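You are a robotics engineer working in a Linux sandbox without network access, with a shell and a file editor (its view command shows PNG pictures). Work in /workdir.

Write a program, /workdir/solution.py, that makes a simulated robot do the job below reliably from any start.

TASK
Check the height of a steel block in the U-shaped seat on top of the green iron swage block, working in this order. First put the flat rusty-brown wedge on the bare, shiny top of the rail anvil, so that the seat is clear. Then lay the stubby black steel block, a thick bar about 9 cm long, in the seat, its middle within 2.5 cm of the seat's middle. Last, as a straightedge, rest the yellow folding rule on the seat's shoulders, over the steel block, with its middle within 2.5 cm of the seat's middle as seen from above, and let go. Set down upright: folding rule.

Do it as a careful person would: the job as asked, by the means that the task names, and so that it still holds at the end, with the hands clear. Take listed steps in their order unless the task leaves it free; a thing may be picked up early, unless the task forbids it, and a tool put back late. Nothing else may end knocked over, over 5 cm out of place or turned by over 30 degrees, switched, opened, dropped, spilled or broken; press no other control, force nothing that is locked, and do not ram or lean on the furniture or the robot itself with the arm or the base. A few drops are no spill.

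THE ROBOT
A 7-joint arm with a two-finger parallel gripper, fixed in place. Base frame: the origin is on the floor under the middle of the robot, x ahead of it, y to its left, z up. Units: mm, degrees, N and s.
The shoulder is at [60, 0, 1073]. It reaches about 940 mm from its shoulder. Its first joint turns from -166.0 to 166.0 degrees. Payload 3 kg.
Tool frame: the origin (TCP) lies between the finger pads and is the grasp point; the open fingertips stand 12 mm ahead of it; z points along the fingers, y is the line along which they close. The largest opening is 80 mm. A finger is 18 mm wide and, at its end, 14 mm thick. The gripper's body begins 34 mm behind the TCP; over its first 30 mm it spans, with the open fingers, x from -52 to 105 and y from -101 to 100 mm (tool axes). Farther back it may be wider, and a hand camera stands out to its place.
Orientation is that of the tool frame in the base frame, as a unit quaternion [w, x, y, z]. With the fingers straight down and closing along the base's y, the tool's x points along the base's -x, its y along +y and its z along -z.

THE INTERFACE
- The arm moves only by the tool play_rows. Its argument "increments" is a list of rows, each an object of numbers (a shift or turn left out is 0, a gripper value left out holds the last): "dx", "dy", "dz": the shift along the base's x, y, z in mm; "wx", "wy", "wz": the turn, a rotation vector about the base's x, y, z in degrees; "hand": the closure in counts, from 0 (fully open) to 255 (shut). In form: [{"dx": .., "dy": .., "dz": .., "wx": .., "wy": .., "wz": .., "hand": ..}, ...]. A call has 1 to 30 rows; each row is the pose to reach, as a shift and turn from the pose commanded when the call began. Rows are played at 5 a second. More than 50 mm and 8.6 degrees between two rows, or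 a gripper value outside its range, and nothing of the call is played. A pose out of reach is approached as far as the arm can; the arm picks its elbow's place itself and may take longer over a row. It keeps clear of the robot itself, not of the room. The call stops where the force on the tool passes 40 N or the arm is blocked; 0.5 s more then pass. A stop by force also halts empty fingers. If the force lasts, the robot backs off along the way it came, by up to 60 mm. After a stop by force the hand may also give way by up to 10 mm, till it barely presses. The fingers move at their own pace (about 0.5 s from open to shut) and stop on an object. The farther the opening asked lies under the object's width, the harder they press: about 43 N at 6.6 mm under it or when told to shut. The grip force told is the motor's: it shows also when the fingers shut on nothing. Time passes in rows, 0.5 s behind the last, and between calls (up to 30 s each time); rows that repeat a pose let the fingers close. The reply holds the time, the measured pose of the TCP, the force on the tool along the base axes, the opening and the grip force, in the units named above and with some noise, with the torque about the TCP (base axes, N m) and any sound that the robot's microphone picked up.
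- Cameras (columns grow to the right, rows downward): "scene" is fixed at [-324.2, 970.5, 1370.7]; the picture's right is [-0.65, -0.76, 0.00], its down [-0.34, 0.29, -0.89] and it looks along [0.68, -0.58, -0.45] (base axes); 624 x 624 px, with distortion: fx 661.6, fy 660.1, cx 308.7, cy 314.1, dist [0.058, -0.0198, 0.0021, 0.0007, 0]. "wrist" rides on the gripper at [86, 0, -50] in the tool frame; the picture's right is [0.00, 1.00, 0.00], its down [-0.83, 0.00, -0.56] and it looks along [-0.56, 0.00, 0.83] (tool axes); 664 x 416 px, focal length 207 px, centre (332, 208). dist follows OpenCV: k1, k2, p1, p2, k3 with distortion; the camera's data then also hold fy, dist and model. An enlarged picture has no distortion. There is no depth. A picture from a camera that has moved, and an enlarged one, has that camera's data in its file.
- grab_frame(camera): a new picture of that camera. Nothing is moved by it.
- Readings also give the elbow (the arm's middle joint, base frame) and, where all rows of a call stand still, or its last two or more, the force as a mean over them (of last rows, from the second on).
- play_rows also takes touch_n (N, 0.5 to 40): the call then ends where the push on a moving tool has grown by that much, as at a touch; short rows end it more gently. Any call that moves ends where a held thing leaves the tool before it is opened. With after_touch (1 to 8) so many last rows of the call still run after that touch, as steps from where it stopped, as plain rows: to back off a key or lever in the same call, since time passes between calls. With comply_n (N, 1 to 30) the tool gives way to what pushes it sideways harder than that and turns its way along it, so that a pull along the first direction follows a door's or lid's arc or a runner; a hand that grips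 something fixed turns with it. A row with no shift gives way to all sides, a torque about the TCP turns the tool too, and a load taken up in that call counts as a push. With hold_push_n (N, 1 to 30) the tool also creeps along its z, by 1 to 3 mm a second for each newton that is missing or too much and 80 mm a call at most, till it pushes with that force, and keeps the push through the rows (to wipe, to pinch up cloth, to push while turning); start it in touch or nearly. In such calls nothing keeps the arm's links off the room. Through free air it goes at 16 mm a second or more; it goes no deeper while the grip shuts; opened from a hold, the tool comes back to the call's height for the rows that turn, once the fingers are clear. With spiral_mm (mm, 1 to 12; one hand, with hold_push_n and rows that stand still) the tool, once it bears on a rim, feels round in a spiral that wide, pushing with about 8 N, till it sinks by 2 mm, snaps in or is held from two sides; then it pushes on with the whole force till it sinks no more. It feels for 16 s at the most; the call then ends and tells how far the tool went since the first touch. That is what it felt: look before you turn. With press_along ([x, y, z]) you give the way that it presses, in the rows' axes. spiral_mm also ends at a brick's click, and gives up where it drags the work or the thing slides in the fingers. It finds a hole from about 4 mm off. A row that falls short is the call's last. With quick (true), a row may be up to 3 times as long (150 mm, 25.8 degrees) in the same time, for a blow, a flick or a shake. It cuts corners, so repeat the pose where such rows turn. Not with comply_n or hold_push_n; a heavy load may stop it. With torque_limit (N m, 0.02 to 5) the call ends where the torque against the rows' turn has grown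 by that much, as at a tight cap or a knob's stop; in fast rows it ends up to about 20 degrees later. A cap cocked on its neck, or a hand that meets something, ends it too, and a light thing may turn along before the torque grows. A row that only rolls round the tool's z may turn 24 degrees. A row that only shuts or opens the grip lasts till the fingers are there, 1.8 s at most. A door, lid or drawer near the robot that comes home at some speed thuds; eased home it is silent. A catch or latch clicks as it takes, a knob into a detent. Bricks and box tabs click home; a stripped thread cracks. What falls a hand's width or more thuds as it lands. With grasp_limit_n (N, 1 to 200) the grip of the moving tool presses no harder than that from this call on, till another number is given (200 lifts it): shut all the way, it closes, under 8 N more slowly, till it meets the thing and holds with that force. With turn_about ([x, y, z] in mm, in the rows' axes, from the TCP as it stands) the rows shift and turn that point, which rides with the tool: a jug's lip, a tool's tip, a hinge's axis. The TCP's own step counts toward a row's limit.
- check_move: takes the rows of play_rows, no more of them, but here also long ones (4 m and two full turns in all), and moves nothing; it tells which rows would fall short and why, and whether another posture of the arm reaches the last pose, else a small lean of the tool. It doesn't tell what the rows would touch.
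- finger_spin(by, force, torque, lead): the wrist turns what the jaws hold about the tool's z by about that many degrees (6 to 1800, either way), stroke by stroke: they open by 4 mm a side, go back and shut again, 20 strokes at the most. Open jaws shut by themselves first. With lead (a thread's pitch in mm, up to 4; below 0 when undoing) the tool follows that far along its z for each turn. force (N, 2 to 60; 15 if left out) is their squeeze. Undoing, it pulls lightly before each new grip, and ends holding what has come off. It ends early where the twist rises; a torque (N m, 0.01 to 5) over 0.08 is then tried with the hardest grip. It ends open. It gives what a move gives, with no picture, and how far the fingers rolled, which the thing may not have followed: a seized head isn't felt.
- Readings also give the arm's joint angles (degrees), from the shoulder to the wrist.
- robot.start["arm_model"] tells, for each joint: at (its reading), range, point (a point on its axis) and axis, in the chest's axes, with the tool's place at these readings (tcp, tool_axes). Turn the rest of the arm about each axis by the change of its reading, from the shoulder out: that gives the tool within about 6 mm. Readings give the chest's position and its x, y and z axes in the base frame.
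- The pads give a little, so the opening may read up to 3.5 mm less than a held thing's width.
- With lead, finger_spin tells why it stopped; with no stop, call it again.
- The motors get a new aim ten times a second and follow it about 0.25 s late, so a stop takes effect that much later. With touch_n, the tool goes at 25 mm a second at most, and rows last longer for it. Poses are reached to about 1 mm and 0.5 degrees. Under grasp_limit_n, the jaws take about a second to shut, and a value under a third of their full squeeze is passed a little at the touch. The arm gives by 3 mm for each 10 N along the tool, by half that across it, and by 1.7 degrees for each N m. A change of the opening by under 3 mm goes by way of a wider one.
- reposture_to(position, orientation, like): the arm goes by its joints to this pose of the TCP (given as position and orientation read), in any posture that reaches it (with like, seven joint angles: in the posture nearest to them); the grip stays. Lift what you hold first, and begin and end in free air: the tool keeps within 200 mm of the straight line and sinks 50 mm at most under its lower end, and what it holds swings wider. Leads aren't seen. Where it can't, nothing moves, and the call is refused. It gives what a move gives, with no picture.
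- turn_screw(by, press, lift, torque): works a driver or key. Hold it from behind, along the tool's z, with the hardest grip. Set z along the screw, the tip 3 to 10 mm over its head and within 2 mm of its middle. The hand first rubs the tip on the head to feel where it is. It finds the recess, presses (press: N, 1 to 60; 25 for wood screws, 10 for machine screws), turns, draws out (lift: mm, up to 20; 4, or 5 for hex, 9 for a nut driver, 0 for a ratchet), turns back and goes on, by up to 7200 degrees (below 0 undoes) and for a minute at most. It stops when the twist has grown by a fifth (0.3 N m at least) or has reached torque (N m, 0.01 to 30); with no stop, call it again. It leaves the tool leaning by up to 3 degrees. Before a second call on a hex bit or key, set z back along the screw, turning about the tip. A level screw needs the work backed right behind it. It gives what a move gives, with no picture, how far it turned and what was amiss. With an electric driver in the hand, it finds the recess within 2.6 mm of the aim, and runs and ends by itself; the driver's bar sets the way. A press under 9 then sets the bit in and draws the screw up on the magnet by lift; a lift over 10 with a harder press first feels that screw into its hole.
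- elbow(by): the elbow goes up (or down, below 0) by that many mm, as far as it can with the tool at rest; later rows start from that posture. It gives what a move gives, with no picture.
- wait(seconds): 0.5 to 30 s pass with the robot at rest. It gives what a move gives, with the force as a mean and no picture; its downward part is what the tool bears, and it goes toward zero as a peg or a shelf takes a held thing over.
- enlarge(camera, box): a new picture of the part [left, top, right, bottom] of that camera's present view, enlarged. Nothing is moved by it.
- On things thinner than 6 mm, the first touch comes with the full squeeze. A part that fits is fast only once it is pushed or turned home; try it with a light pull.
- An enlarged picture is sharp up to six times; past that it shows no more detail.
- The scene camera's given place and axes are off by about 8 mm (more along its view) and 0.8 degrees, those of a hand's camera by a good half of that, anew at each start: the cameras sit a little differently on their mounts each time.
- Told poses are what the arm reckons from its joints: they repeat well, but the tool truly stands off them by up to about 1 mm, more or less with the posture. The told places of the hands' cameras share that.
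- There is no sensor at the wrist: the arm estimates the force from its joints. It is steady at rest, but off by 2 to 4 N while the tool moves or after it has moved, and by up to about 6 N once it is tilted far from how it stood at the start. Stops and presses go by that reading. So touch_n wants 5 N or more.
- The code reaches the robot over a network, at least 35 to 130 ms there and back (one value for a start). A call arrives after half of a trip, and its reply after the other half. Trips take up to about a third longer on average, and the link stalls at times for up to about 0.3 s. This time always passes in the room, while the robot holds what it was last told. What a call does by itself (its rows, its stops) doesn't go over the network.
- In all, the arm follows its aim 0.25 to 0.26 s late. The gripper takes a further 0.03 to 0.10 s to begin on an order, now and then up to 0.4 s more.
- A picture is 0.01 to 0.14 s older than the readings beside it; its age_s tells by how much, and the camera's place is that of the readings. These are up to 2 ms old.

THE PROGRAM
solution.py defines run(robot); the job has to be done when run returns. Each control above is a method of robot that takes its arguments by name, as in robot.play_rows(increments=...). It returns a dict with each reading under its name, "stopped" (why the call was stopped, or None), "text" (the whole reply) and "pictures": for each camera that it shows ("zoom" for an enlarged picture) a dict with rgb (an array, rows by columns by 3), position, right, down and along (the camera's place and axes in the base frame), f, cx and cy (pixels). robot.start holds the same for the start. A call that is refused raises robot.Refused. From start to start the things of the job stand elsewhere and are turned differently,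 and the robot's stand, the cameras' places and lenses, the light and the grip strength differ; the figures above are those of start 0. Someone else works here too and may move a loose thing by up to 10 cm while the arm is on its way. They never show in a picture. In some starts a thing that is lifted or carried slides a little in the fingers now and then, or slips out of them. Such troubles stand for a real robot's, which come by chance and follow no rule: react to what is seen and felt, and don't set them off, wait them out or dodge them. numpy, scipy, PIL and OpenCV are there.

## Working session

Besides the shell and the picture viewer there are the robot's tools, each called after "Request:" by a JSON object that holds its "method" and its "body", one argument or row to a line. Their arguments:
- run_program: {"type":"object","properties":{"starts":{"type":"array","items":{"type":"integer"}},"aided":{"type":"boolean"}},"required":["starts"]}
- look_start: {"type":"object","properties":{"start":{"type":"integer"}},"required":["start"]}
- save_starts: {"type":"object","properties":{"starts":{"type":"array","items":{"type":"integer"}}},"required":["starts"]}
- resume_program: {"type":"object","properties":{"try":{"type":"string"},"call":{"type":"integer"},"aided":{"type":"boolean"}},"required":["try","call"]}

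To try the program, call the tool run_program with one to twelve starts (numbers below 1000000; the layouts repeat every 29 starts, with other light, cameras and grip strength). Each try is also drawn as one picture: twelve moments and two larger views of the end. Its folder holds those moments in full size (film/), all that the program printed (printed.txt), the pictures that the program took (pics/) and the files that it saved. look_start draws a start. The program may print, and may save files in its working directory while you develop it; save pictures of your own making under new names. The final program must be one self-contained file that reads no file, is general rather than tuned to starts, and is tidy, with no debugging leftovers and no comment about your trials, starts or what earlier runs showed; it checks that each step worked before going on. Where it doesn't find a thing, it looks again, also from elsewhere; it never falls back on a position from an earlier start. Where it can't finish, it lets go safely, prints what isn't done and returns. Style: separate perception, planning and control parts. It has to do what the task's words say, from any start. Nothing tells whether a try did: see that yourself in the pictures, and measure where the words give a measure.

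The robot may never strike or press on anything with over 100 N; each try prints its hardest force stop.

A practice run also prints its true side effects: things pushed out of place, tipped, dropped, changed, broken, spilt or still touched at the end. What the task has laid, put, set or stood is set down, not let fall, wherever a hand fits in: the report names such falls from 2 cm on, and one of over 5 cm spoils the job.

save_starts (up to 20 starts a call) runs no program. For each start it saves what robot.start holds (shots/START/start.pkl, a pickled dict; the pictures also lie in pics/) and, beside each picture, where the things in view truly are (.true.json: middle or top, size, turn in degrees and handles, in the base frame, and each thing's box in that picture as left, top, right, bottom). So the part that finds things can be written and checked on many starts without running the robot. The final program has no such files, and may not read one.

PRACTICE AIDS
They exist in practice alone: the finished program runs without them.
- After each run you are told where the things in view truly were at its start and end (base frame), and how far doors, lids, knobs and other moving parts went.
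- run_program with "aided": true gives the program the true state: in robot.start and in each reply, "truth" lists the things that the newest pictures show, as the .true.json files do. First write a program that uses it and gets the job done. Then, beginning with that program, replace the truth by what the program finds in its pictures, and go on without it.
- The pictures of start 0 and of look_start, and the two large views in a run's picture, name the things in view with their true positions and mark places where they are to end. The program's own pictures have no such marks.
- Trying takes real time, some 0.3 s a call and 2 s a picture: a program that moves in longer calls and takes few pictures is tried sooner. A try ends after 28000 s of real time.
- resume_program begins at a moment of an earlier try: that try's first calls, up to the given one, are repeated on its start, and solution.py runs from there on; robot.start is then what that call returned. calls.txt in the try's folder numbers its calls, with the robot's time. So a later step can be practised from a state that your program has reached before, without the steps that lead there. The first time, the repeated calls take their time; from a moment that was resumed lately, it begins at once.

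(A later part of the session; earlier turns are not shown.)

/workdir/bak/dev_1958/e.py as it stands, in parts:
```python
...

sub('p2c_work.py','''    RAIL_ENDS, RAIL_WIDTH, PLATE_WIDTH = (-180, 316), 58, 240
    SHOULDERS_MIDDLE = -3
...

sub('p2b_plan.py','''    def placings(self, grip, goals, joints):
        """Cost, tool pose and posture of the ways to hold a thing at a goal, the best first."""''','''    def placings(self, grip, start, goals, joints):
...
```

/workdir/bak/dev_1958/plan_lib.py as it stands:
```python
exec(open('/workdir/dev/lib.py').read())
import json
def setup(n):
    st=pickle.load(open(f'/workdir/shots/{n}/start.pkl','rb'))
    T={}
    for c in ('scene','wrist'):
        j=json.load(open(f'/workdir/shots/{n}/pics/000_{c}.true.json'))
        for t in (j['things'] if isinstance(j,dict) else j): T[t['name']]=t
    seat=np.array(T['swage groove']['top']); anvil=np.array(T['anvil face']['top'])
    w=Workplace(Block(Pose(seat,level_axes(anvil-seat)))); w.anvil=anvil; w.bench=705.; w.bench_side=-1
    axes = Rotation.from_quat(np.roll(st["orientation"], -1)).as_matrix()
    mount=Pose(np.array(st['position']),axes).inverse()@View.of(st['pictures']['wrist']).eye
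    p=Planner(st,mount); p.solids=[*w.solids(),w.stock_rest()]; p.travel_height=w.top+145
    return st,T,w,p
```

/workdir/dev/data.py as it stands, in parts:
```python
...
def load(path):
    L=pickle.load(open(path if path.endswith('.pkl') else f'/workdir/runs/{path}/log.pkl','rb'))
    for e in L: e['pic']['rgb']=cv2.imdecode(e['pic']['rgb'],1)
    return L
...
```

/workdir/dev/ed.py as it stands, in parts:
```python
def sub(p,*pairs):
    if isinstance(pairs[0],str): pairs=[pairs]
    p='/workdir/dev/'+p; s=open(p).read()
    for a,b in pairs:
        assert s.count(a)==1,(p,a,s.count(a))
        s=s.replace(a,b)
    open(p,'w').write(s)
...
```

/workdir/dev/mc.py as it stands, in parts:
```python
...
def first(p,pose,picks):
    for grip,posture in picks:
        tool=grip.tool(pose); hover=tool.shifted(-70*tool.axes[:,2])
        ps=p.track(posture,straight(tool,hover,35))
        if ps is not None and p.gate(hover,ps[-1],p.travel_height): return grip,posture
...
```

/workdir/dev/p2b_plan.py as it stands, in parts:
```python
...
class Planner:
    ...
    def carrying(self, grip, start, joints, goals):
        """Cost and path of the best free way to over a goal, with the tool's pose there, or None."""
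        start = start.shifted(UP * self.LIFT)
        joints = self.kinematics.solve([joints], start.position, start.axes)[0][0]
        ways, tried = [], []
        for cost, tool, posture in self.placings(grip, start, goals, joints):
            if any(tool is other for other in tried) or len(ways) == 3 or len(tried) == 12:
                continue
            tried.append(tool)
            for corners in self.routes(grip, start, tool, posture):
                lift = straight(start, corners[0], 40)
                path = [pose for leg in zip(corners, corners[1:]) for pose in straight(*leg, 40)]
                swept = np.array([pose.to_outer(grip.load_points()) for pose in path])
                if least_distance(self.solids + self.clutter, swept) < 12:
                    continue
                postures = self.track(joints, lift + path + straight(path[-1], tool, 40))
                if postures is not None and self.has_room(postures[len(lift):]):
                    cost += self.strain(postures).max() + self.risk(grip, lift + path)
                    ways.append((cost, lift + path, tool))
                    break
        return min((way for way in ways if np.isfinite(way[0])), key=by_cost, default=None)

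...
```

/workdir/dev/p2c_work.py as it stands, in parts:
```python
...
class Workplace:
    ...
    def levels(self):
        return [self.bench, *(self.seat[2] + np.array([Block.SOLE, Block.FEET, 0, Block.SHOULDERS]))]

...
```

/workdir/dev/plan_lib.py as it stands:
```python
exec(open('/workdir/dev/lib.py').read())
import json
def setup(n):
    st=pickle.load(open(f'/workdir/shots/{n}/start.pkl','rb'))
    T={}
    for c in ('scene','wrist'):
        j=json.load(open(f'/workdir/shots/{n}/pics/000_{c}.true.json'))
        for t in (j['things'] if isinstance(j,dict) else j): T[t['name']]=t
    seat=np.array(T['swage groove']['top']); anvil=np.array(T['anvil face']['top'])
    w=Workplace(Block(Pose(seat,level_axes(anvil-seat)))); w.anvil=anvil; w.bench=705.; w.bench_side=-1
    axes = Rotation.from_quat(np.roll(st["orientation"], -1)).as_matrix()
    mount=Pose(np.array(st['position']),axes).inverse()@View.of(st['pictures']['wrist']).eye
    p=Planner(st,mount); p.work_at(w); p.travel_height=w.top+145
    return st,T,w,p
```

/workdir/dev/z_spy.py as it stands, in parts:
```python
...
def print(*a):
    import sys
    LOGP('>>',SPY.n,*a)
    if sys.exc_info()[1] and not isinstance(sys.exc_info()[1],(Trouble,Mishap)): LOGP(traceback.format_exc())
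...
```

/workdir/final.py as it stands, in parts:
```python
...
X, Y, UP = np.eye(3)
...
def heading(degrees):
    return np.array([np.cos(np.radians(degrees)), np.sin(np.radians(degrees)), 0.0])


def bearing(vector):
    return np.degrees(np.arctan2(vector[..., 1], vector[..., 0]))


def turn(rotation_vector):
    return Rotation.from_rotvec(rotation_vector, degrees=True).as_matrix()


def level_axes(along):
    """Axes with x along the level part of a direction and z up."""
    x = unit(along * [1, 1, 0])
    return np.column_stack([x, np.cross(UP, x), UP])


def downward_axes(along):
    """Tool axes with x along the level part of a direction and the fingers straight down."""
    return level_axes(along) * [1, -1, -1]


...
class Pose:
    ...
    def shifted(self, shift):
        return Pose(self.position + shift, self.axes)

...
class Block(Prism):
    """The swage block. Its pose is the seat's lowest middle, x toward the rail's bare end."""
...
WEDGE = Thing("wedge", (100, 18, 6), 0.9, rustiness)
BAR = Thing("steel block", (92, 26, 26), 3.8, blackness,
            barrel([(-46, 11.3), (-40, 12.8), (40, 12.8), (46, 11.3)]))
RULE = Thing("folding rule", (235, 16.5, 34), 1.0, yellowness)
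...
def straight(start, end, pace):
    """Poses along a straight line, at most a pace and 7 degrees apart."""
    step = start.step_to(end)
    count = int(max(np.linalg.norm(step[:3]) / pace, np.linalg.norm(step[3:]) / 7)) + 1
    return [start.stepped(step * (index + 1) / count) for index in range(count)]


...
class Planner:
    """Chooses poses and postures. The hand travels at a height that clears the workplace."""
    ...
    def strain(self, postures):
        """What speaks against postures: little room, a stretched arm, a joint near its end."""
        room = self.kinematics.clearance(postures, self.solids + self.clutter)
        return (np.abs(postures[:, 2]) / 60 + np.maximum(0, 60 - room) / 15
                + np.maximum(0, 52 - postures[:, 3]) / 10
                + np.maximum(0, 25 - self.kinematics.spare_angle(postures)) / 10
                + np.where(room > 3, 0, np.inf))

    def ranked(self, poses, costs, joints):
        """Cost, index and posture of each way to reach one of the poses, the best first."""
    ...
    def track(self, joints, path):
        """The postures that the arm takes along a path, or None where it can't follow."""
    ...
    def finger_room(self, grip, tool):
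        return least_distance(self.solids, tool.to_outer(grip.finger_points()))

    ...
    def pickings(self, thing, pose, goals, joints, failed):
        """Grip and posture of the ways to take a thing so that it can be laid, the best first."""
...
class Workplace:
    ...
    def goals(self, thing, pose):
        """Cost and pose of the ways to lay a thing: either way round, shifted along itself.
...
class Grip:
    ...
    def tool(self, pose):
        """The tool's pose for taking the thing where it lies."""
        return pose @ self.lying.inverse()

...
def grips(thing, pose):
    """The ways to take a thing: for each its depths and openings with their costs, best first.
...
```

Request:
{"method": "run_program", "body": {
  "starts": [20,21,22,23,24,25,26,27,28]
}}

```text
start 20: the program ran to its end; ended at 260 s after 164 calls; force stops 0; side effects: none; picture: runs/025_start20/film.png
truly, at the start (base frame, mm): rusty wedge middle [410.0, -346.0, 1019.0], turned 45.0 degrees; anvil face top [629.0, -341.0, 845.0], turned 2.0 degrees; stubby steel bar middle [436.0, -583.0, 718.0], turned 45.0 degrees; swage groove top [409.0, -347.0, 985.0], turned 2.0 degrees; folding rule middle [191.0, -827.0, 722.0], turned 45.0 degrees; swage block middle [388.0, -347.0, 931.0], turned 2.0 degrees
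truly, at the end (base frame, mm): rusty wedge middle [626.0, -339.0, 849.0], turned 2.0 degrees; anvil face top [629.0, -341.0, 845.0], turned 2.0 degrees; stubby steel bar middle [410.0, -360.0, 997.0], turned 92.0 degrees; folding rule middle [405.0, -346.0, 1032.0], turned 2.0 degrees; swage block middle [388.0, -347.0, 930.0], turned 2.0 degrees
truly, parts that move: chain link turns from 0 (shut) to 80 (open) degrees: 0 at the start, 0 to 2 on the way, 2 at the end; chain link turns from 0 (shut) to 80 (open) degrees: 2 at the start, 2 to 2 on the way, 2 at the end; chain link turns from 0 (shut) to 80 (open) degrees: -5 at the start, -5 to -5 on the way, -5 at the end; chain link turns from 0 (shut) to 80 (open) degrees: 2.5 at the start, 2.5 to 2.5 on the way, 2.5 at the end; chain link turns from 0 (shut) to 80 (open) degrees: -0.8 at the start, -0.8 to -0.8 on the way, -0.8 at the end; chain link turns from 0 (shut) to 80 (open) degrees: 1.7 at the start, 1.7 to 1.7 on the way, 1.7 at the end; chain link turns from 0 (shut) to 80 (open) degrees: 2 at the start, 2 to 2 on the way, 2 at the end; chain link turns from 0 (shut) to 80 (open) degrees: -3.7 at the start, -3.7 to -3.7 on the way, -3.7 at the end
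Done.

start 21: the program ran to its end; ended at 262 s after 164 calls; force stops 0; side effects: none; picture: runs/025_start21/film.png
truly, at the start (base frame, mm): rusty wedge middle [485.0, 145.0, 1019.0], turned 90.0 degrees; anvil face top [636.0, 304.0, 845.0], turned 47.0 degrees; stubby steel bar middle [670.0, -4.0, 718.0], turned 90.0 degrees; swage groove top [485.0, 144.0, 985.0], turned 47.0 degrees; folding rule middle [670.0, -350.0, 722.0], turned 90.0 degrees; swage block middle [470.0, 129.0, 931.0], turned 47.0 degrees
truly, at the end (base frame, mm): rusty wedge middle [632.0, 304.0, 849.0], turned 47.0 degrees; anvil face top [636.0, 304.0, 845.0], turned 47.0 degrees; stubby steel bar middle [495.0, 135.0, 997.0], turned 137.0 degrees; swage groove top [485.0, 144.0, 985.0], turned 47.0 degrees; folding rule middle [481.0, 141.0, 1032.0], turned 47.0 degrees; swage block middle [470.0, 129.0, 930.0], turned 47.0 degrees
truly, parts that move: chain link turns from 0 (shut) to 80 (open) degrees: 2 at the start, 2 to 2 on the way, 2 at the end; chain link turns from 0 (shut) to 80 (open) degrees: -6.9 at the start, -6.9 to -6.9 on the way, -6.9 at the end; chain link turns from 0 (shut) to 80 (open) degrees: 5.3 at the start, 5.3 to 5.3 on the way, 5.3 at the end; chain link turns from 0 (shut) to 80 (open) degrees: 2 at the start, 0 to 2 on the way, 0 at the end; chain link turns from 0 (shut) to 80 (open) degrees: -1 at the start, -1 to -1 on the way, -1 at the end; chain link turns from 0 (shut) to 80 (open) degrees: 0 at the start, 0 to 0 on the way, 0 at the end; chain link turns from 0 (shut) to 80 (open) degrees: -3.7 at the start, -3.7 to -3.7 on the way, -3.7 at the end; chain link turns from 0 (shut) to 80 (open) degrees: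 2 at the start, 2 to 2 on the way, 2 at the end
Done.

start 22: the program ran to its end; ended at 259 s after 164 calls; force stops 0; side effects: none; picture: runs/025_start22/film.png
truly, at the start (base frame, mm): rusty wedge middle [485.0, 45.0, 1019.0], turned 90.0 degrees; anvil face top [636.0, 204.0, 845.0], turned 47.0 degrees; stubby steel bar middle [670.0, -104.0, 718.0], turned 90.0 degrees; swage groove top [485.0, 44.0, 985.0], turned 47.0 degrees; folding rule middle [670.0, -450.0, 722.0], turned 90.0 degrees; swage block middle [470.0, 29.0, 931.0], turned 47.0 degrees
truly, at the end (base frame, mm): rusty wedge middle [634.0, 204.0, 849.0], turned 47.0 degrees; anvil face top [636.0, 204.0, 845.0], turned 47.0 degrees; stubby steel bar middle [495.0, 35.0, 997.0], turned 137.0 degrees; folding rule middle [481.0, 41.0, 1032.0], turned 47.0 degrees; swage block middle [470.0, 29.0, 930.0], turned 47.0 degrees
truly, parts that move: chain link turns from 0 (shut) to 80 (open) degrees: 0 at the start, 0 to 0 on the way, 0 at the end; chain link turns from 0 (shut) to 80 (open) degrees: -3.7 at the start, -3.7 to -3.7 on the way, -3.7 at the end; chain link turns from 0 (shut) to 80 (open) degrees: 2 at the start, 2 to 2 on the way, 2 at the end; chain link turns from 0 (shut) to 80 (open) degrees: 2 at the start, 2 to 2 on the way, 2 at the end; chain link turns from 0 (shut) to 80 (open) degrees: -5 at the start, -5 to -5 on the way, -5 at the end; chain link turns from 0 (shut) to 80 (open) degrees: -0.8 at the start, -0.8 to -0.8 on the way, -0.8 at the end; chain link turns from 0 (shut) to 80 (open) degrees: 2.5 at the start, 2.5 to 2.5 on the way, 2.5 at the end; chain link turns from 0 (shut) to 80 (open) degrees: 1.7 at the start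, 1.7 to 1.7 on the way, 1.7 at the end
Done.

start 23: the program ran to its end; ended at 264 s after 165 calls; force stops 0; side effects: none; picture: runs/025_start23/film.png
truly, at the start (base frame, mm): rusty wedge middle [480.0, -205.0, 1019.0], turned 45.0 degrees; anvil face top [700.0, -199.0, 845.0], turned 2.0 degrees; stubby steel bar middle [506.0, -441.0, 718.0], turned 45.0 degrees; swage groove top [480.0, -205.0, 985.0], turned 2.0 degrees; folding rule middle [262.0, -686.0, 722.0], turned 45.0 degrees; swage block middle [459.0, -206.0, 931.0], turned 2.0 degrees
truly, at the end (base frame, mm): rusty wedge middle [697.0, -197.0, 849.0], turned 2.0 degrees; anvil face top [700.0, -199.0, 845.0], turned 2.0 degrees; stubby steel bar middle [481.0, -219.0, 997.0], turned 92.0 degrees; swage groove top [480.0, -205.0, 985.0], turned 2.0 degrees; folding rule middle [476.0, -205.0, 1032.0], turned 2.0 degrees; swage block middle [459.0, -206.0, 930.0], turned 2.0 degrees
truly, parts that move: chain link turns from 0 (shut) to 80 (open) degrees: -1 at the start, -1 to -1 on the way, -1 at the end; chain link turns from 0 (shut) to 80 (open) degrees: 1.7 at the start, 1.7 to 1.7 on the way, 1.7 at the end; chain link turns from 0 (shut) to 80 (open) degrees: 2 at the start, 2 to 2 on the way, 2 at the end; chain link turns from 0 (shut) to 80 (open) degrees: -6.9 at the start, -6.9 to -6.9 on the way, -6.9 at the end; chain link turns from 0 (shut) to 80 (open) degrees: 5.3 at the start, 5.3 to 5.3 on the way, 5.3 at the end; chain link turns from 0 (shut) to 80 (open) degrees: 2 at the start, 0 to 2 on the way, 0 at the end; chain link turns from 0 (shut) to 80 (open) degrees: 2 at the start, 2 to 2 on the way, 2 at the end; chain link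 turns from 0 (shut) to 80 (open) degrees: -5 at the start, -5 to -5 on the way, -5 at the end
Done.

start 24: the program ran to its end; ended at 273 s after 177 calls; force stops 0; side effects: none; picture: runs/025_start24/film.png
truly, at the start (base frame, mm): rusty wedge middle [240.0, 516.0, 1019.0], turned 135.0 degrees; anvil face top [235.0, 735.0, 845.0], turned 92.0 degrees; stubby steel bar middle [477.0, 542.0, 718.0], turned 135.0 degrees; swage groove top [241.0, 515.0, 985.0], turned 92.0 degrees; folding rule middle [721.0, 297.0, 722.0], turned 135.0 degrees; swage block middle [241.0, 494.0, 931.0], turned 92.0 degrees
truly, at the end (base frame, mm): rusty wedge middle [234.0, 734.0, 849.0], turned 91.0 degrees; anvil face top [235.0, 735.0, 845.0], turned 92.0 degrees; stubby steel bar middle [251.0, 516.0, 997.0], turned -178.0 degrees; swage groove top [241.0, 515.0, 985.0], turned 92.0 degrees; folding rule middle [241.0, 512.0, 1032.0], turned 92.0 degrees; swage block middle [241.0, 494.0, 930.0], turned 92.0 degrees
truly, parts that move: chain link turns from 0 (shut) to 80 (open) degrees: 2 at the start, 2 to 2 on the way, 2 at the end; chain link turns from 0 (shut) to 80 (open) degrees: -6.9 at the start, -6.9 to -6.9 on the way, -6.9 at the end; chain link turns from 0 (shut) to 80 (open) degrees: 5.3 at the start, 5.3 to 5.3 on the way, 5.3 at the end; chain link turns from 0 (shut) to 80 (open) degrees: -1 at the start, -1 to -1 on the way, -1 at the end; chain link turns from 0 (shut) to 80 (open) degrees: 1.7 at the start, 1.7 to 1.7 on the way, 1.7 at the end; chain link turns from 0 (shut) to 80 (open) degrees: 2.5 at the start, 2.5 to 2.5 on the way, 2.5 at the end; chain link turns from 0 (shut) to 80 (open) degrees: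 -5 at the start, -5 to -5 on the way, -5 at the end; chain link turns from 0 (shut) to 80 (open) degrees: 2 at the start, 2 to 2 on the way, 2 at the end
Done.

start 25: the program ran to its end; ended at 260 s after 165 calls; force stops 0; side effects: none; picture: runs/025_start25/film.png
truly, at the start (base frame, mm): rusty wedge middle [346.0, 480.0, 1019.0], turned 135.0 degrees; anvil face top [341.0, 700.0, 845.0], turned 92.0 degrees; stubby steel bar middle [583.0, 506.0, 718.0], turned 135.0 degrees; swage groove top [347.0, 480.0, 985.0], turned 92.0 degrees; folding rule middle [827.0, 262.0, 722.0], turned 135.0 degrees; swage block middle [347.0, 459.0, 931.0], turned 92.0 degrees
truly, at the end (base frame, mm): rusty wedge middle [339.0, 699.0, 849.0], turned 92.0 degrees; anvil face top [341.0, 700.0, 845.0], turned 92.0 degrees; stubby steel bar middle [360.0, 481.0, 997.0], turned -178.0 degrees; swage groove top [347.0, 480.0, 985.0], turned 92.0 degrees; folding rule middle [346.0, 474.0, 1032.0], turned 92.0 degrees; swage block middle [347.0, 459.0, 930.0], turned 92.0 degrees
truly, parts that move: chain link turns from 0 (shut) to 80 (open) degrees: 2 at the start, 2 to 2 on the way, 2 at the end; chain link turns from 0 (shut) to 80 (open) degrees: 0 at the start, 0 to 0 on the way, 0 at the end; chain link turns from 0 (shut) to 80 (open) degrees: -3.7 at the start, -3.7 to -3.7 on the way, -3.7 at the end; chain link turns from 0 (shut) to 80 (open) degrees: 2 at the start, 2 to 2 on the way, 2 at the end; chain link turns from 0 (shut) to 80 (open) degrees: -6.9 at the start, -6.9 to -6.9 on the way, -6.9 at the end; chain link turns from 0 (shut) to 80 (open) degrees: 5.3 at the start, 5.3 to 5.3 on the way, 5.3 at the end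; chain link turns from 0 (shut) to 80 (open) degrees: -1 at the start, -1 to -1 on the way, -1 at the end; chain link turns from 0 (shut) to 80 (open) degrees: 2 at the start, 2 to 2 on the way, 2 at the end
Done.

start 26: the program ran to its end; ended at 255 s after 220 calls; force stops 0; side effects: rusty wedge on the floor; rusty wedge was dropped, not set down; rusty wedge was let fall 92 cm into its place; picture: runs/025_start26/film.png
truly, at the start (base frame, mm): rusty wedge middle [240.0, 516.0, 1019.0], turned 135.0 degrees; anvil face top [235.0, 735.0, 845.0], turned 92.0 degrees; stubby steel bar middle [477.0, 542.0, 718.0], turned 135.0 degrees; swage groove top [241.0, 515.0, 985.0], turned 92.0 degrees; folding rule middle [721.0, 297.0, 722.0], turned 135.0 degrees; swage block middle [241.0, 494.0, 931.0], turned 92.0 degrees; chain link middle [277.0, 338.0, 752.0], turned to 2.0 degrees (shut 0.0, open 80.0); chain link middle [287.0, 328.0, 746.0], turned to -6.9 degrees (shut 0.0, open 80.0); chain link middle [298.0, 353.0, 742.0], turned to 5.3 degrees (shut 0.0, open 80.0); chain link middle [314.0, 384.0, 738.0], turned to -1.0 degrees (shut 0.0, open 80.0); chain link middle [323.0, 415.0, 733.0], turned to 1.7 degrees (shut 0.0, open 80.0)
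truly, at the end (base frame, mm): rusty wedge middle [-169.0, 618.0, 2.0], turned -141.0 degrees; anvil face top [235.0, 735.0, 845.0], turned 92.0 degrees; stubby steel bar middle [477.0, 542.0, 718.0], turned 135.0 degrees; swage groove top [241.0, 515.0, 985.0], turned 92.0 degrees; folding rule middle [721.0, 297.0, 722.0], turned 135.0 degrees; swage block middle [241.0, 494.0, 931.0], turned 92.0 degrees
truly, parts that move: chain link turns from 0 (shut) to 80 (open) degrees: 2 at the start, 2 to 2 on the way, 2 at the end; chain link turns from 0 (shut) to 80 (open) degrees: -6.9 at the start, -6.9 to -6.9 on the way, -6.9 at the end; chain link turns from 0 (shut) to 80 (open) degrees: 5.3 at the start, 5.3 to 5.3 on the way, 5.3 at the end; chain link turns from 0 (shut) to 80 (open) degrees: -1 at the start, -1 to -1 on the way, -1 at the end; chain link turns from 0 (shut) to 80 (open) degrees: 1.7 at the start, 1.7 to 1.7 on the way, 1.7 at the end; chain link turns from 0 (shut) to 80 (open) degrees: 2.5 at the start, 2.5 to 2.5 on the way, 2.5 at the end; chain link turns from 0 (shut) to 80 (open) degrees: -5 at the start, -5 to -5 on the way, -5 at the end; chain link turns from 0 (shut) to 80 (open) degrees: 2 at the start, 2 to 2 on the way, 2 at the end
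The wedge: it slipped out of the fingers.
Stopped: the wedge wasn't found.
Not done: put the wedge on the rail anvil; lay the steel block in the seat; rest the folding rule upright on the seat's shoulders.

start 27: the program ran to its end; ended at 318 s after 209 calls; force stops 0; side effects: none; picture: runs/025_start27/film.png
truly, at the start (base frame, mm): rusty wedge middle [311.0, 516.0, 1019.0], turned 135.0 degrees; anvil face top [306.0, 735.0, 845.0], turned 92.0 degrees; stubby steel bar middle [547.0, 542.0, 718.0], turned 135.0 degrees; folding rule middle [792.0, 297.0, 722.0], turned 135.0 degrees; swage block middle [312.0, 494.0, 931.0], turned 92.0 degrees
truly, at the end (base frame, mm): rusty wedge middle [303.0, 734.0, 849.0], turned 92.0 degrees; anvil face top [306.0, 735.0, 845.0], turned 92.0 degrees; stubby steel bar middle [322.0, 516.0, 997.0], turned -178.0 degrees; swage groove top [311.0, 515.0, 985.0], turned 92.0 degrees; folding rule middle [312.0, 511.0, 1032.0], turned 92.0 degrees; swage block middle [312.0, 494.0, 930.0], turned 92.0 degrees
truly, parts that move: chain link turns from 0 (shut) to 80 (open) degrees: 2 at the start, 2 to 2 on the way, 2 at the end; chain link turns from 0 (shut) to 80 (open) degrees: -1 at the start, -1 to -1 on the way, -1 at the end; chain link turns from 0 (shut) to 80 (open) degrees: 5.3 at the start, 5.3 to 5.3 on the way, 5.3 at the end; chain link turns from 0 (shut) to 80 (open) degrees: 1.7 at the start, 1.7 to 1.7 on the way, 1.7 at the end; chain link turns from 0 (shut) to 80 (open) degrees: -6.9 at the start, -6.9 to -6.9 on the way, -6.9 at the end; chain link turns from 0 (shut) to 80 (open) degrees: 2.5 at the start, 2.5 to 2.5 on the way, 2.5 at the end; chain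 link turns from 0 (shut) to 80 (open) degrees: -5 at the start, -5 to -5 on the way, -5 at the end; chain link turns from 0 (shut) to 80 (open) degrees: 2 at the start, 2 to 2 on the way, 2 at the end
The steel block: it no longer lies where it was seen.
Done.

start 28: the program ran to its end; ended at 267 s after 165 calls; force stops 0; side effects: none; picture: runs/025_start28/film.png
truly, at the start (base frame, mm): rusty wedge middle [382.0, 445.0, 1019.0], turned 135.0 degrees; anvil face top [376.0, 665.0, 845.0], turned 92.0 degrees; stubby steel bar middle [618.0, 471.0, 718.0], turned 135.0 degrees; swage groove top [382.0, 445.0, 985.0], turned 92.0 degrees; folding rule middle [863.0, 226.0, 722.0], turned 135.0 degrees; swage block middle [383.0, 424.0, 931.0], turned 92.0 degrees
truly, at the end (base frame, mm): rusty wedge middle [374.0, 664.0, 849.0], turned 92.0 degrees; anvil face top [376.0, 665.0, 845.0], turned 92.0 degrees; stubby steel bar middle [396.0, 445.0, 997.0], turned -178.0 degrees; swage groove top [382.0, 445.0, 985.0], turned 92.0 degrees; folding rule middle [383.0, 439.0, 1032.0], turned 92.0 degrees; swage block middle [383.0, 424.0, 930.0], turned 92.0 degrees
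truly, parts that move: chain link turns from 0 (shut) to 80 (open) degrees: 0 at the start, 0 to 0 on the way, 0 at the end; chain link turns from 0 (shut) to 80 (open) degrees: -3.7 at the start, -3.7 to -3.7 on the way, -3.7 at the end; chain link turns from 0 (shut) to 80 (open) degrees: 2 at the start, 2 to 2 on the way, 2 at the end; chain link turns from 0 (shut) to 80 (open) degrees: -6.9 at the start, -6.9 to -6.9 on the way, -6.9 at the end; chain link turns from 0 (shut) to 80 (open) degrees: 5.3 at the start, 5.3 to 5.3 on the way, 5.3 at the end; chain link turns from 0 (shut) to 80 (open) degrees: -1 at the start, -1 to -1 on the way, -1 at the end; chain link turns from 0 (shut) to 80 (open) degrees: 2 at the start, 2 to 2 on the way, 2 at the end; chain link turns from 0 (shut) to 80 (open) degrees: -5 at the start, -5 to -5 on the way, -5 at the end
Done.
```

```bash
cd /workdir; sed -n 60,75p runs/025_start26/calls.txt | cut -c1-420; ls runs/025_start26 runs/025_start26/film; ls runs/025_start26/pics | wc -l; cat dev/ed.py
```

```text
60 73.6 s play_rows
61 74.8 s play_rows
62 78.5 s play_rows
63 78.6 s enlarge
64 81.2 s play_rows
65 85.7 s play_rows
66 86.9 s play_rows
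67 89.1 s play_rows
68 90.6 s play_rows
69 94.5 s play_rows
70 95.9 s play_rows
71 98.3 s play_rows
72 100.9 s reposture_to
73 102.4 s play_rows
74 102.5 s enlarge
75 104.4 s play_rows
runs/025_start26:
calls.txt
film
film.png
pics
printed.txt
solution.py

runs/025_start26/film:
00_0s.png
01_17s.png
02_37s.png
03_59s.png
04_78s.png
05_101s.png
06_113s.png
07_135s.png
08_158s.png
09_187s.png
10_220s.png
11_255s.png
170
def sub(p,*pairs):
    if isinstance(pairs[0],str): pairs=[pairs]
    p='/workdir/dev/'+p; s=open(p).read()
    for a,b in pairs:
        assert s.count(a)==1,(p,a,s.count(a))
        s=s.replace(a,b)
    open(p,'w').write(s)
def between(p,a,b,new):
    p='/workdir/dev/'+p; s=open(p).read(); i=s.index(a); j=s.index(b,i) if b else len(s)
    open(p,'w').write(s[:i]+new+s[j:])
```

View /workdir/runs/025_start26/film.png

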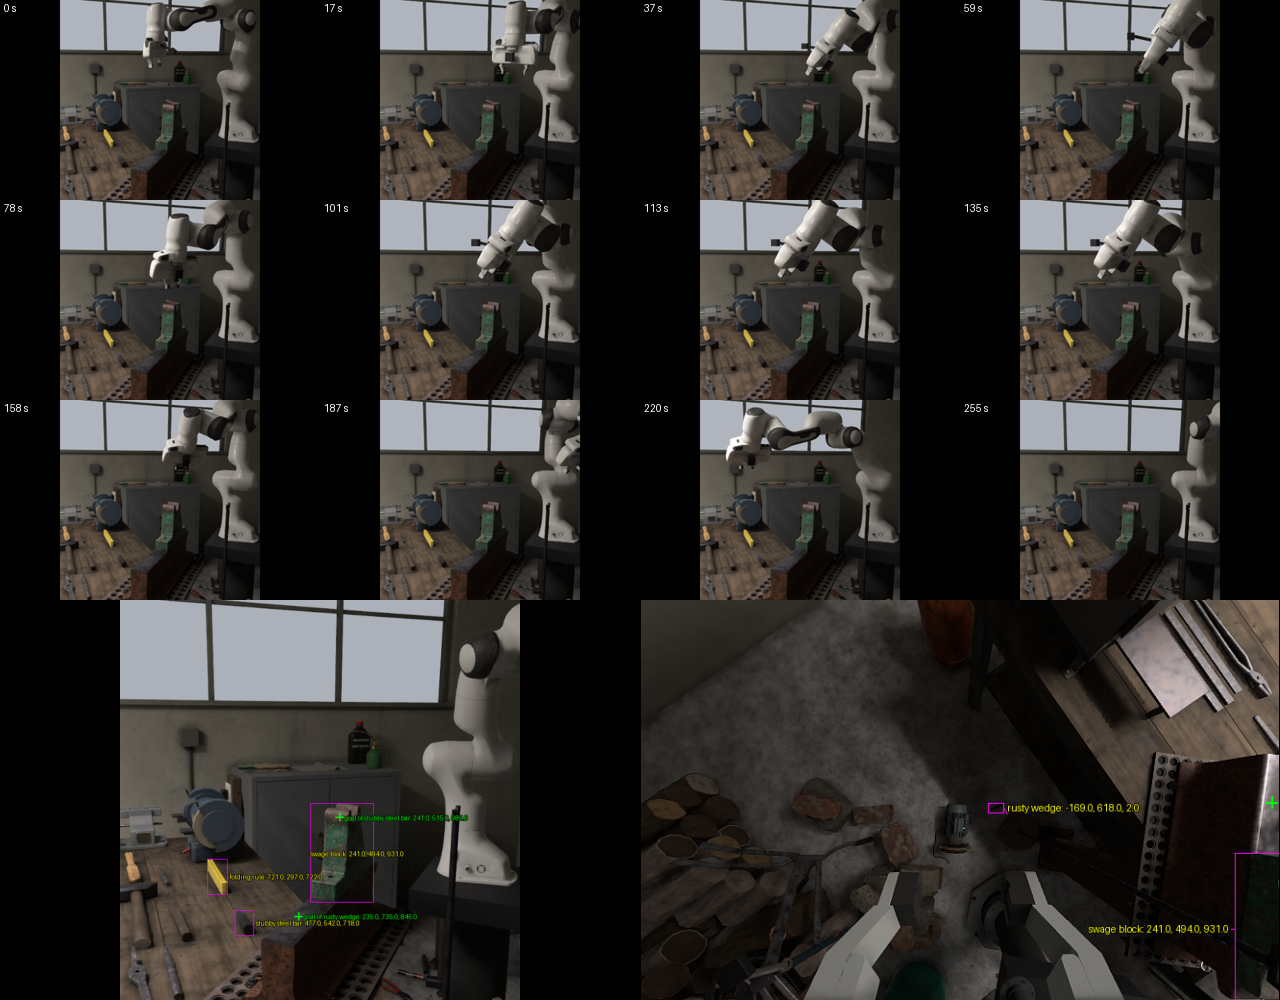

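```bash
cd /workdir; python3 - <<'E'
exec(open('dev/ed.py').read())
sub('p2b_plan.py','"""Cost and path of the best free way to over a goal, with the tool\'s pose there, or None."""','"""Cost and path of the best free way to over a goal, with the laying pose, or None."""')
sub('p2c_work.py','''        return [self.bench, *(self.seat[2] + np.array([Block.SOLE, Block.FEET, 0, Block.SHOULDERS]))]''','''        """The heights of the surfaces that a thing may lie on."""
        on_block = self.seat[2] + np.array([Block.SOLE, Block.FEET, 0, Block.SHOULDERS])
        return [self.bench, *on_block]''')
E
dev/build.sh dev/z_spy.py; cat dev/z_fall.py; cat dev/t6.py; cat dev/t5.py
```

```text
1610 final.py

# ---- dev overlay: let the wedge fall beside the block, to practise the recovery
_carry2=Hand.carry
RNG=None
def _c2(h,goals):
    w=h.planner.workplace; a=h.arm; grip=h.grip
    here=local((a.pose@grip.held).position)
    if grip.thing is WEDGE and getattr(h,'due',False) and len(goals)>1:
        way=h.planner.carrying(grip,a.pose,a.joints,goals)
        if way:
            h.due=False; tool=way[2]; off=tool.position-(tool@grip.held).position
            at=lambda x,z: Pose(w.block.pose.to_outer([x,0,z])+off,tool.axes)
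            h.move(a.pose.at_height(at(0,58).position[2])); h.move(Pose(a.pose.position,tool.axes)); h.move(at(-20,58))
            x=RNG.uniform(45,150); n=4; counts=int(255*(1-45/80))
            rows=[dict(zip(a.ROW_KEYS,a.pose.step_to(at(-20+(x+60)*(i+1)/n,58)).tolist())) for i in range(n)]
            rows[-1]['hand']=counts
            a.note(a.robot.play_rows(increments=rows+[rows[-1]]*3)); h.grip=None
            LOGP('FALL',round(x))
            raise Slip(at(x,58).position)
    return _carry2(h,goals)
Hand.carry=_c2
def _jr(j):
    global RNG
    RNG=np.random.default_rng(int(SPY.start['pictures']['wrist']['rgb'].sum()))
    j.explore(); j.explore=lambda:None; j.steps=j.steps[:1]; j.ATTEMPTS=7
    for k in range(3):
        j.hand.due=True; j.steps[0].done=False; j.steps[0].missed=[]
        _jrun(j); LOGP('RECOVERED')
_jrun=Job.run
Job.run=_jr
import sys; A=sys.argv[1:]; sys.argv=sys.argv[:1]
exec(open('/workdir/dev/mc.py').read())
O=pickle.load(open('/workdir/dev/landings.pkl','rb')); rng=np.random.default_rng(1)
SET={n:setup(n) for n in range(20)}
_c=Planner.carrying
for k in A:
    res=[]; th={'bar':BAR,'rule':RULE}.get(k,WEDGE)
    for ds,dt,p,ax,kind in O[k]:
        if kind=='floor': res.append((ds,kind,'lost',p,0,0)); continue
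        if kind=='top' and th is WEDGE: continue
        if th is not WEDGE and kind=='bench':
            if rng.random()>0.3: continue
            ds=ds/0.3
        if th is BAR: ax=level_axes(ax[:,0]) if abs(ax[2,0])<0.9 else ax
        if th is WEDGE: ax=ax@turn(X*180*(ax[2,2]<0))
        p=p+UP*0.5; n=int(rng.integers(20)); st,T,w,pl=SET[n]; pose=w.block.pose@Pose(p,ax)
        Planner.carrying=lambda *a:None
        g=first(pl,pose,pl.pickings(th,pose,w.goals(th,pose),np.array(st['joint angles']),[]))
        Planner.carrying=_c
        r=g and pl.carrying(g[0],g[0].tool(pose),g[1],w.goals(th,pose))
        res.append((ds,kind,'NONE' if not g else 'ok' if r else 'SWING',p,n,ax))
    pickle.dump(res,open(f'/workdir/dev/res_{k}.pkl','wb'))
    print(k,'; '.join(kind+' '+' '.join('%s %d'%(s,round(sum(r[0] for r in res if r[1]==kind and r[2]==s))) for s in ('lost','NONE','SWING','ok') if any(r[1]==kind and r[2]==s for r in res)) for kind in ('floor','steep','flange','plate','bench','top')),flush=True)
import sys; sys.path.insert(0,'/workdir/dev')
import dropsim as D, numpy as np, pickle
routes={
  'A0':('wedge',[(0,0,34,43),(0,0,54,43),(0,0,54,0),(94,0,54,0),(218,0,-92,0),(218,0,-137,0)]),
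  'A-25':('wedge',[(0,0,34,43),(0,0,54,43),(0,-8,54,0),(94,-25,54,0),(218,-5,-92,0),(218,0,-137,0)]),
  'bar':('bar',[(18,-237,-267,43),(18,-237,-200,43),(30,-200,-200,90),(30,-200,60,90),(0,-13,60,90),(0,-13,12,90)]),
  'rule':('rule',[(-235,-473,-263,43),(-235,-473,-198,43),(30,-230,-198,0),(30,-230,72,0),(0,0,72,0),(0,0,47,0)]),
  }
m0,d0=D.model,D.drop
D.model=lambda s,a,b:m0(s,a,b,0.5 if s=='wedge' else 0.8)
D.drop=lambda m,p,yaw,v,wz:d0(m,p,yaw,v,wz,0.08,4 if m.body_mass[1]<0.095 else 1.5)
O={}
for k,(sh,r) in routes.items():
    N=12 if sh=='wedge' else 6
    s,out=D.rate(sh,r,200,N); print(k,s); O[k]=[(ds/N,dt,p,ax,D.kind(p,ax)) for ds,dt,p,ax in out]
pickle.dump(O,open('/workdir/dev/landings.pkl','wb'))
```

Request:
{"method": "run_program", "body": {
  "starts": [26],
  "aided": true
}}

```text
start 26: the program ran to its end; ended at 262 s after 165 calls; force stops 0; side effects: none; picture: runs/026_start26/film.png
truly, at the start (base frame, mm): rusty wedge middle [240.0, 516.0, 1019.0], turned 135.0 degrees; anvil face top [235.0, 735.0, 845.0], turned 92.0 degrees; stubby steel bar middle [477.0, 542.0, 718.0], turned 135.0 degrees; swage groove top [241.0, 515.0, 985.0], turned 92.0 degrees; folding rule middle [721.0, 297.0, 722.0], turned 135.0 degrees; swage block middle [241.0, 494.0, 931.0], turned 92.0 degrees; chain link middle [277.0, 338.0, 752.0], turned to 2.0 degrees (shut 0.0, open 80.0); chain link middle [287.0, 328.0, 746.0], turned to -6.9 degrees (shut 0.0, open 80.0); chain link middle [298.0, 353.0, 742.0], turned to 5.3 degrees (shut 0.0, open 80.0); chain link middle [314.0, 384.0, 738.0], turned to -1.0 degrees (shut 0.0, open 80.0); chain link middle [323.0, 415.0, 733.0], turned to 1.7 degrees (shut 0.0, open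 80.0)
truly, at the end (base frame, mm): rusty wedge middle [235.0, 733.0, 849.0], turned 91.0 degrees; anvil face top [235.0, 735.0, 845.0], turned 92.0 degrees; stubby steel bar middle [252.0, 516.0, 997.0], turned -178.0 degrees; swage groove top [241.0, 515.0, 985.0], turned 92.0 degrees; folding rule middle [242.0, 513.0, 1032.0], turned 92.0 degrees; swage block middle [241.0, 494.0, 930.0], turned 92.0 degrees
truly, parts that move: chain link turns from 0 (shut) to 80 (open) degrees: 2 at the start, 2 to 2 on the way, 2 at the end; chain link turns from 0 (shut) to 80 (open) degrees: -6.9 at the start, -6.9 to -6.9 on the way, -6.9 at the end; chain link turns from 0 (shut) to 80 (open) degrees: 5.3 at the start, 5.3 to 5.3 on the way, 5.3 at the end; chain link turns from 0 (shut) to 80 (open) degrees: -1 at the start, -1 to -1 on the way, -1 at the end; chain link turns from 0 (shut) to 80 (open) degrees: 1.7 at the start, 1.7 to 1.7 on the way, 1.7 at the end; chain link turns from 0 (shut) to 80 (open) degrees: 2.5 at the start, 2.5 to 2.5 on the way, 2.5 at the end; chain link turns from 0 (shut) to 80 (open) degrees: -5 at the start, -5 to -5 on the way, -5 at the end; chain link turns from 0 (shut) to 80 (open) degrees: 2 at the start, 2 to 2 on the way, 2 at the end
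```

```bash
cd /workdir; nproc; cat dev/mc.py | head -40; cat > dev/t8.py <<'E'
import sys; A=sys.argv[1:]; sys.argv=sys.argv[:1]
exec(open('/workdir/dev/mc.py').read())
SET={n:setup(n) for n in range(20)}
from collections import Counter
Planner.carrying=lambda *a:None
def grip_reach(pl,th,pose,q):
    tools=[]
    for ch in grips(th,pose):
        for c,g in ch:
            if pl.finger_room(g,g.tool(pose))>0.5: tools.append(g.tool(pose)); break
    return len(pl.ranked(tools,[0]*len(tools),q))>0
def touch(pl,th,pose,q,shift):
    tools=[]
    for off in (0,-.3,.3):
      tip=pose.position+pose.axes[:,0]*off*th.size[0]+UP*th.size[2]/2
      for yaw,lean,az in product(range(0,360,30),(0,20,35),range(0,360,45)):
        if lean==0 and az: continue
        ax=turn(heading(az)*lean)@downward_axes(heading(yaw)); tools.append(Pose(tip-12*ax[:,2],ax))
    for c,i,post in pl.ranked(tools,[0]*len(tools),q)[:30]:
        P=pl.track(post,straight(tools[i],tools[i].shifted(shift),20))
        if P is not None and np.isfinite(pl.strain(P)).all(): return True
    return False
for k in A:
    th={'bar':BAR,'rule':RULE}.get(k,WEDGE); C=Counter()
    for ds,kind,s,p,n,ax in pickle.load(open(f'/workdir/dev/res_{k}.pkl','rb')):
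        if s!='NONE': continue
        st,T,w,pl=SET[n]; pose=w.block.pose@Pose(p,ax); q=np.array(st['joint angles'])
        gr=grip_reach(pl,th,pose,q)
        sh=w.block.pose.axes@np.array([0,np.sign(p[1])*max(30,190-abs(p[1])),0])
        t=touch(pl,th,pose,q,sh)
        new=w.block.pose@Pose(np.r_[p[0],np.sign(p[1])*max(190,abs(p[1])+30),-280+th.size[2]/2+.5],level_axes(ax[:,0]))
        after=bool(first(pl,new,pl.pickings(th,new,w.goals(th,new),q,[])))
        print(k,kind,n,p.round(),'yaw',round(bearing(ax[:,0])%180),'r',round(np.linalg.norm(pose.position-pl.kinematics.shoulder)),'grip',int(gr),'touch',int(t),'after',int(after),flush=True)
        C[('+y' if p[1]>0 else '-y','grip' if gr else 'rake' if t and after else 'none')]+=ds
    print('SUM',k,{a:round(b) for a,b in C.items()})
E
export OMP_NUM_THREADS=1; for k in A0 A-25 rule bar; do timeout 560 python3 dev/t8.py $k > /tmp/r_$k.txt 2>&1 & done; wait; grep -h SUM /tmp/r_*.txt; head -40 /tmp/r_A-25.txt
```

```text
2
exec(open('/workdir/dev/plan_lib.py').read())
def first(p,pose,picks):
    for grip,posture in picks:
        tool=grip.tool(pose); hover=tool.shifted(-70*tool.axes[:,2])
        ps=p.track(posture,straight(tool,hover,35))
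        if ps is not None and p.gate(hover,ps[-1],p.travel_height): return grip,posture
_routes=Planner.routes
def plan(n,th,pose,w,p,st,verbose=True):
    t=time.time(); goals=w.goals(th,pose); g=first(p,pose,p.pickings(th,pose,goals,np.array(st['joint angles']),[]))
    if not g:
        if verbose: print(n,th.name[:5],'NONE')
        return
    grip,q=g; start=grip.tool(pose); t1=time.time()
    way=p.carrying(grip,start,q,goals); way=way and way[1:]
    s=''
    if way:
        P=np.array([w.block.pose.to_inner(x.position) for x in [start]+way[0]]); d=unit(np.diff(P,axis=0)+1e-9); k=[0]+[i+1 for i in range(len(d)-1) if d[i]@d[i+1]<0.995]+[len(P)-1]
        s=' '.join(str(P[i].round().astype(int)).replace('  ',' ') for i in k)+' rows %d'%len(P)
    if verbose: print(n,th.name[:5],grip.held.position.round(1),'lean',int(np.degrees(np.arcsin(abs(grip.held.axes[2,0])))+.5),'skew',grip.held.step_to(grip.lying)[3:].round(),int(grip.opening),'%.1f+%.1fs'%(t1-t,time.time()-t1),s or 'SWING')
    return grip,way
if __name__=='__main__' and sys.argv[1:]:
  for n in map(int,sys.argv[1:]):
    st,T,w,p=setup(n)
    for th,k in ((WEDGE,'rusty wedge'),(BAR,'stubby steel bar'),(RULE,'folding rule')): plan(n,th,tpose(T[k]),w,p,st)
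SUM A-25 {('-y', 'grip'): 10, ('-y', 'rake'): 11, ('-y', 'none'): 10, ('+y', 'rake'): 1, ('+y', 'none'): 1}
SUM A0 {('-y', 'grip'): 3, ('+y', 'none'): 7, ('-y', 'none'): 6, ('+y', 'rake'): 8, ('+y', 'grip'): 3, ('-y', 'rake'): 4}
SUM bar {('+y', 'none'): 8, ('-y', 'rake'): 13}
SUM rule {('-y', 'rake'): 94, ('-y', 'grip'): 2, ('+y', 'rake'): 2, ('+y', 'none'): 3}
A-25 bench 10 [   6. -222. -271.] yaw 96 r 705 grip 1 touch 1 after 1
A-25 plate 0 [ 133. -101. -262.] yaw 156 r 789 grip 1 touch 1 after 1
A-25 plate 2 [ 144.  -95. -268.] yaw 1 r 754 grip 0 touch 1 after 1
A-25 bench 6 [ 266. -161. -277.] yaw 1 r 928 grip 0 touch 0 after 1
A-25 plate 5 [  53.  -95. -268.] yaw 6 r 747 grip 0 touch 1 after 1
A-25 flange 16 [  71.  -71. -268.] yaw 147 r 636 grip 0 touch 1 after 1
A-25 plate 1 [ 106.  -99. -268.] yaw 11 r 769 grip 1 touch 1 after 1
A-25 plate 15 [ 293. -104. -268.] yaw 154 r 922 grip 0 touch 0 after 0
A-25 bench 9 [ 155. -152. -277.] yaw 180 r 769 grip 0 touch 1 after 1
A-25 flange 10 [  91.  -62. -269.] yaw 11 r 678 grip 0 touch 1 after 1
A-25 plate 5 [ 182.  -87. -264.] yaw 10 r 838 grip 0 touch 0 after 0
A-25 plate 9 [  82.  -87. -268.] yaw 6 r 681 grip 0 touch 1 after 1
A-25 bench 19 [ 155. -215. -277.] yaw 105 r 886 grip 0 touch 0 after 0
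A-25 plate 14 [ 199. -130. -268.] yaw 151 r 871 grip 1 touch 1 after 0
A-25 bench 5 [  59. -166. -265.] yaw 82 r 790 grip 1 touch 1 after 1
A-25 plate 18 [ -22.  -97. -268.] yaw 170 r 696 grip 1 touch 1 after 1
A-25 bench 14 [ 156. -165. -277.] yaw 172 r 857 grip 1 touch 1 after 1
A-25 bench 5 [  20. -137. -262.] yaw 14 r 746 grip 1 touch 1 after 1
A-25 plate 9 [ 131.  -78. -264.] yaw 0 r 713 grip 0 touch 1 after 1
A-25 plate 15 [ 253.  -75. -261.] yaw 166 r 874 grip 0 touch 0 after 0
A-25 bench 14 [ 230. -258. -277.] yaw 127 r 961 grip 0 touch 0 after 0
A-25 bench 17 [ 276. -255. -277.] yaw 67 r 955 grip 0 touch 0 after 0
A-25 plate 19 [  36.  -86. -268.] yaw 178 r 725 grip 0 touch 0 after 1
A-25 plate 1 [ 216. -112. -262.] yaw 38 r 862 grip 1 touch 1 after 1
A-25 plate 13 [ 208.  -99. -268.] yaw 1 r 821 grip 0 touch 1 after 1
A-25 bench 16 [  89. -182. -266.] yaw 71 r 712 grip 1 touch 1 after 1
A-25 bench 5 [ 241. -225. -277.] yaw 125 r 957 grip 0 touch 0 after 0
A-25 plate 0 [ 140.  -89. -268.] yaw 4 r 793 grip 0 touch 1 after 1
A-25 flange 5 [ 162.  -60. -269.] yaw 4 r 812 grip 0 touch 0 after 1
A-25 bench 9 [ 135. -179. -266.] yaw 56 r 763 grip 1 touch 1 after 1
A-25 plate 13 [ 127. -100. -268.] yaw 173 r 760 grip 0 touch 1 after 1
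A-25 plate 17 [ 155.  -90. -268.] yaw 7 r 777 grip 0 touch 1 after 1
A-25 plate 9 [ 239.  -92. -268.] yaw 173 r 805 grip 0 touch 1 after 1
A-25 plate 17 [ 180.  -83. -263.] yaw 171 r 791 grip 0 touch 1 after 1
A-25 flange 13 [ 192.  -58. -269.] yaw 2 r 792 grip 0 touch 0 after 1
A-25 plate 9 [ 138.  109. -265.] yaw 140 r 664 grip 0 touch 1 after 1
A-25 plate 19 [ 235.  -85. -262.] yaw 163 r 865 grip 0 touch 0 after 0
A-25 flange 13 [ 227.  -67. -259.] yaw 14 r 819 grip 1 touch 1 after 1
A-25 steep 4 [ -778.  6503. 29090.] yaw 98 r 29668 grip 0 touch 0 after 0
SUM A-25 {('-y', 'grip'): 10, ('-y', 'rake'): 11, ('-y', 'none'): 10, ('+y', 'rake'): 1, ('+y', 'none'): 1}
```

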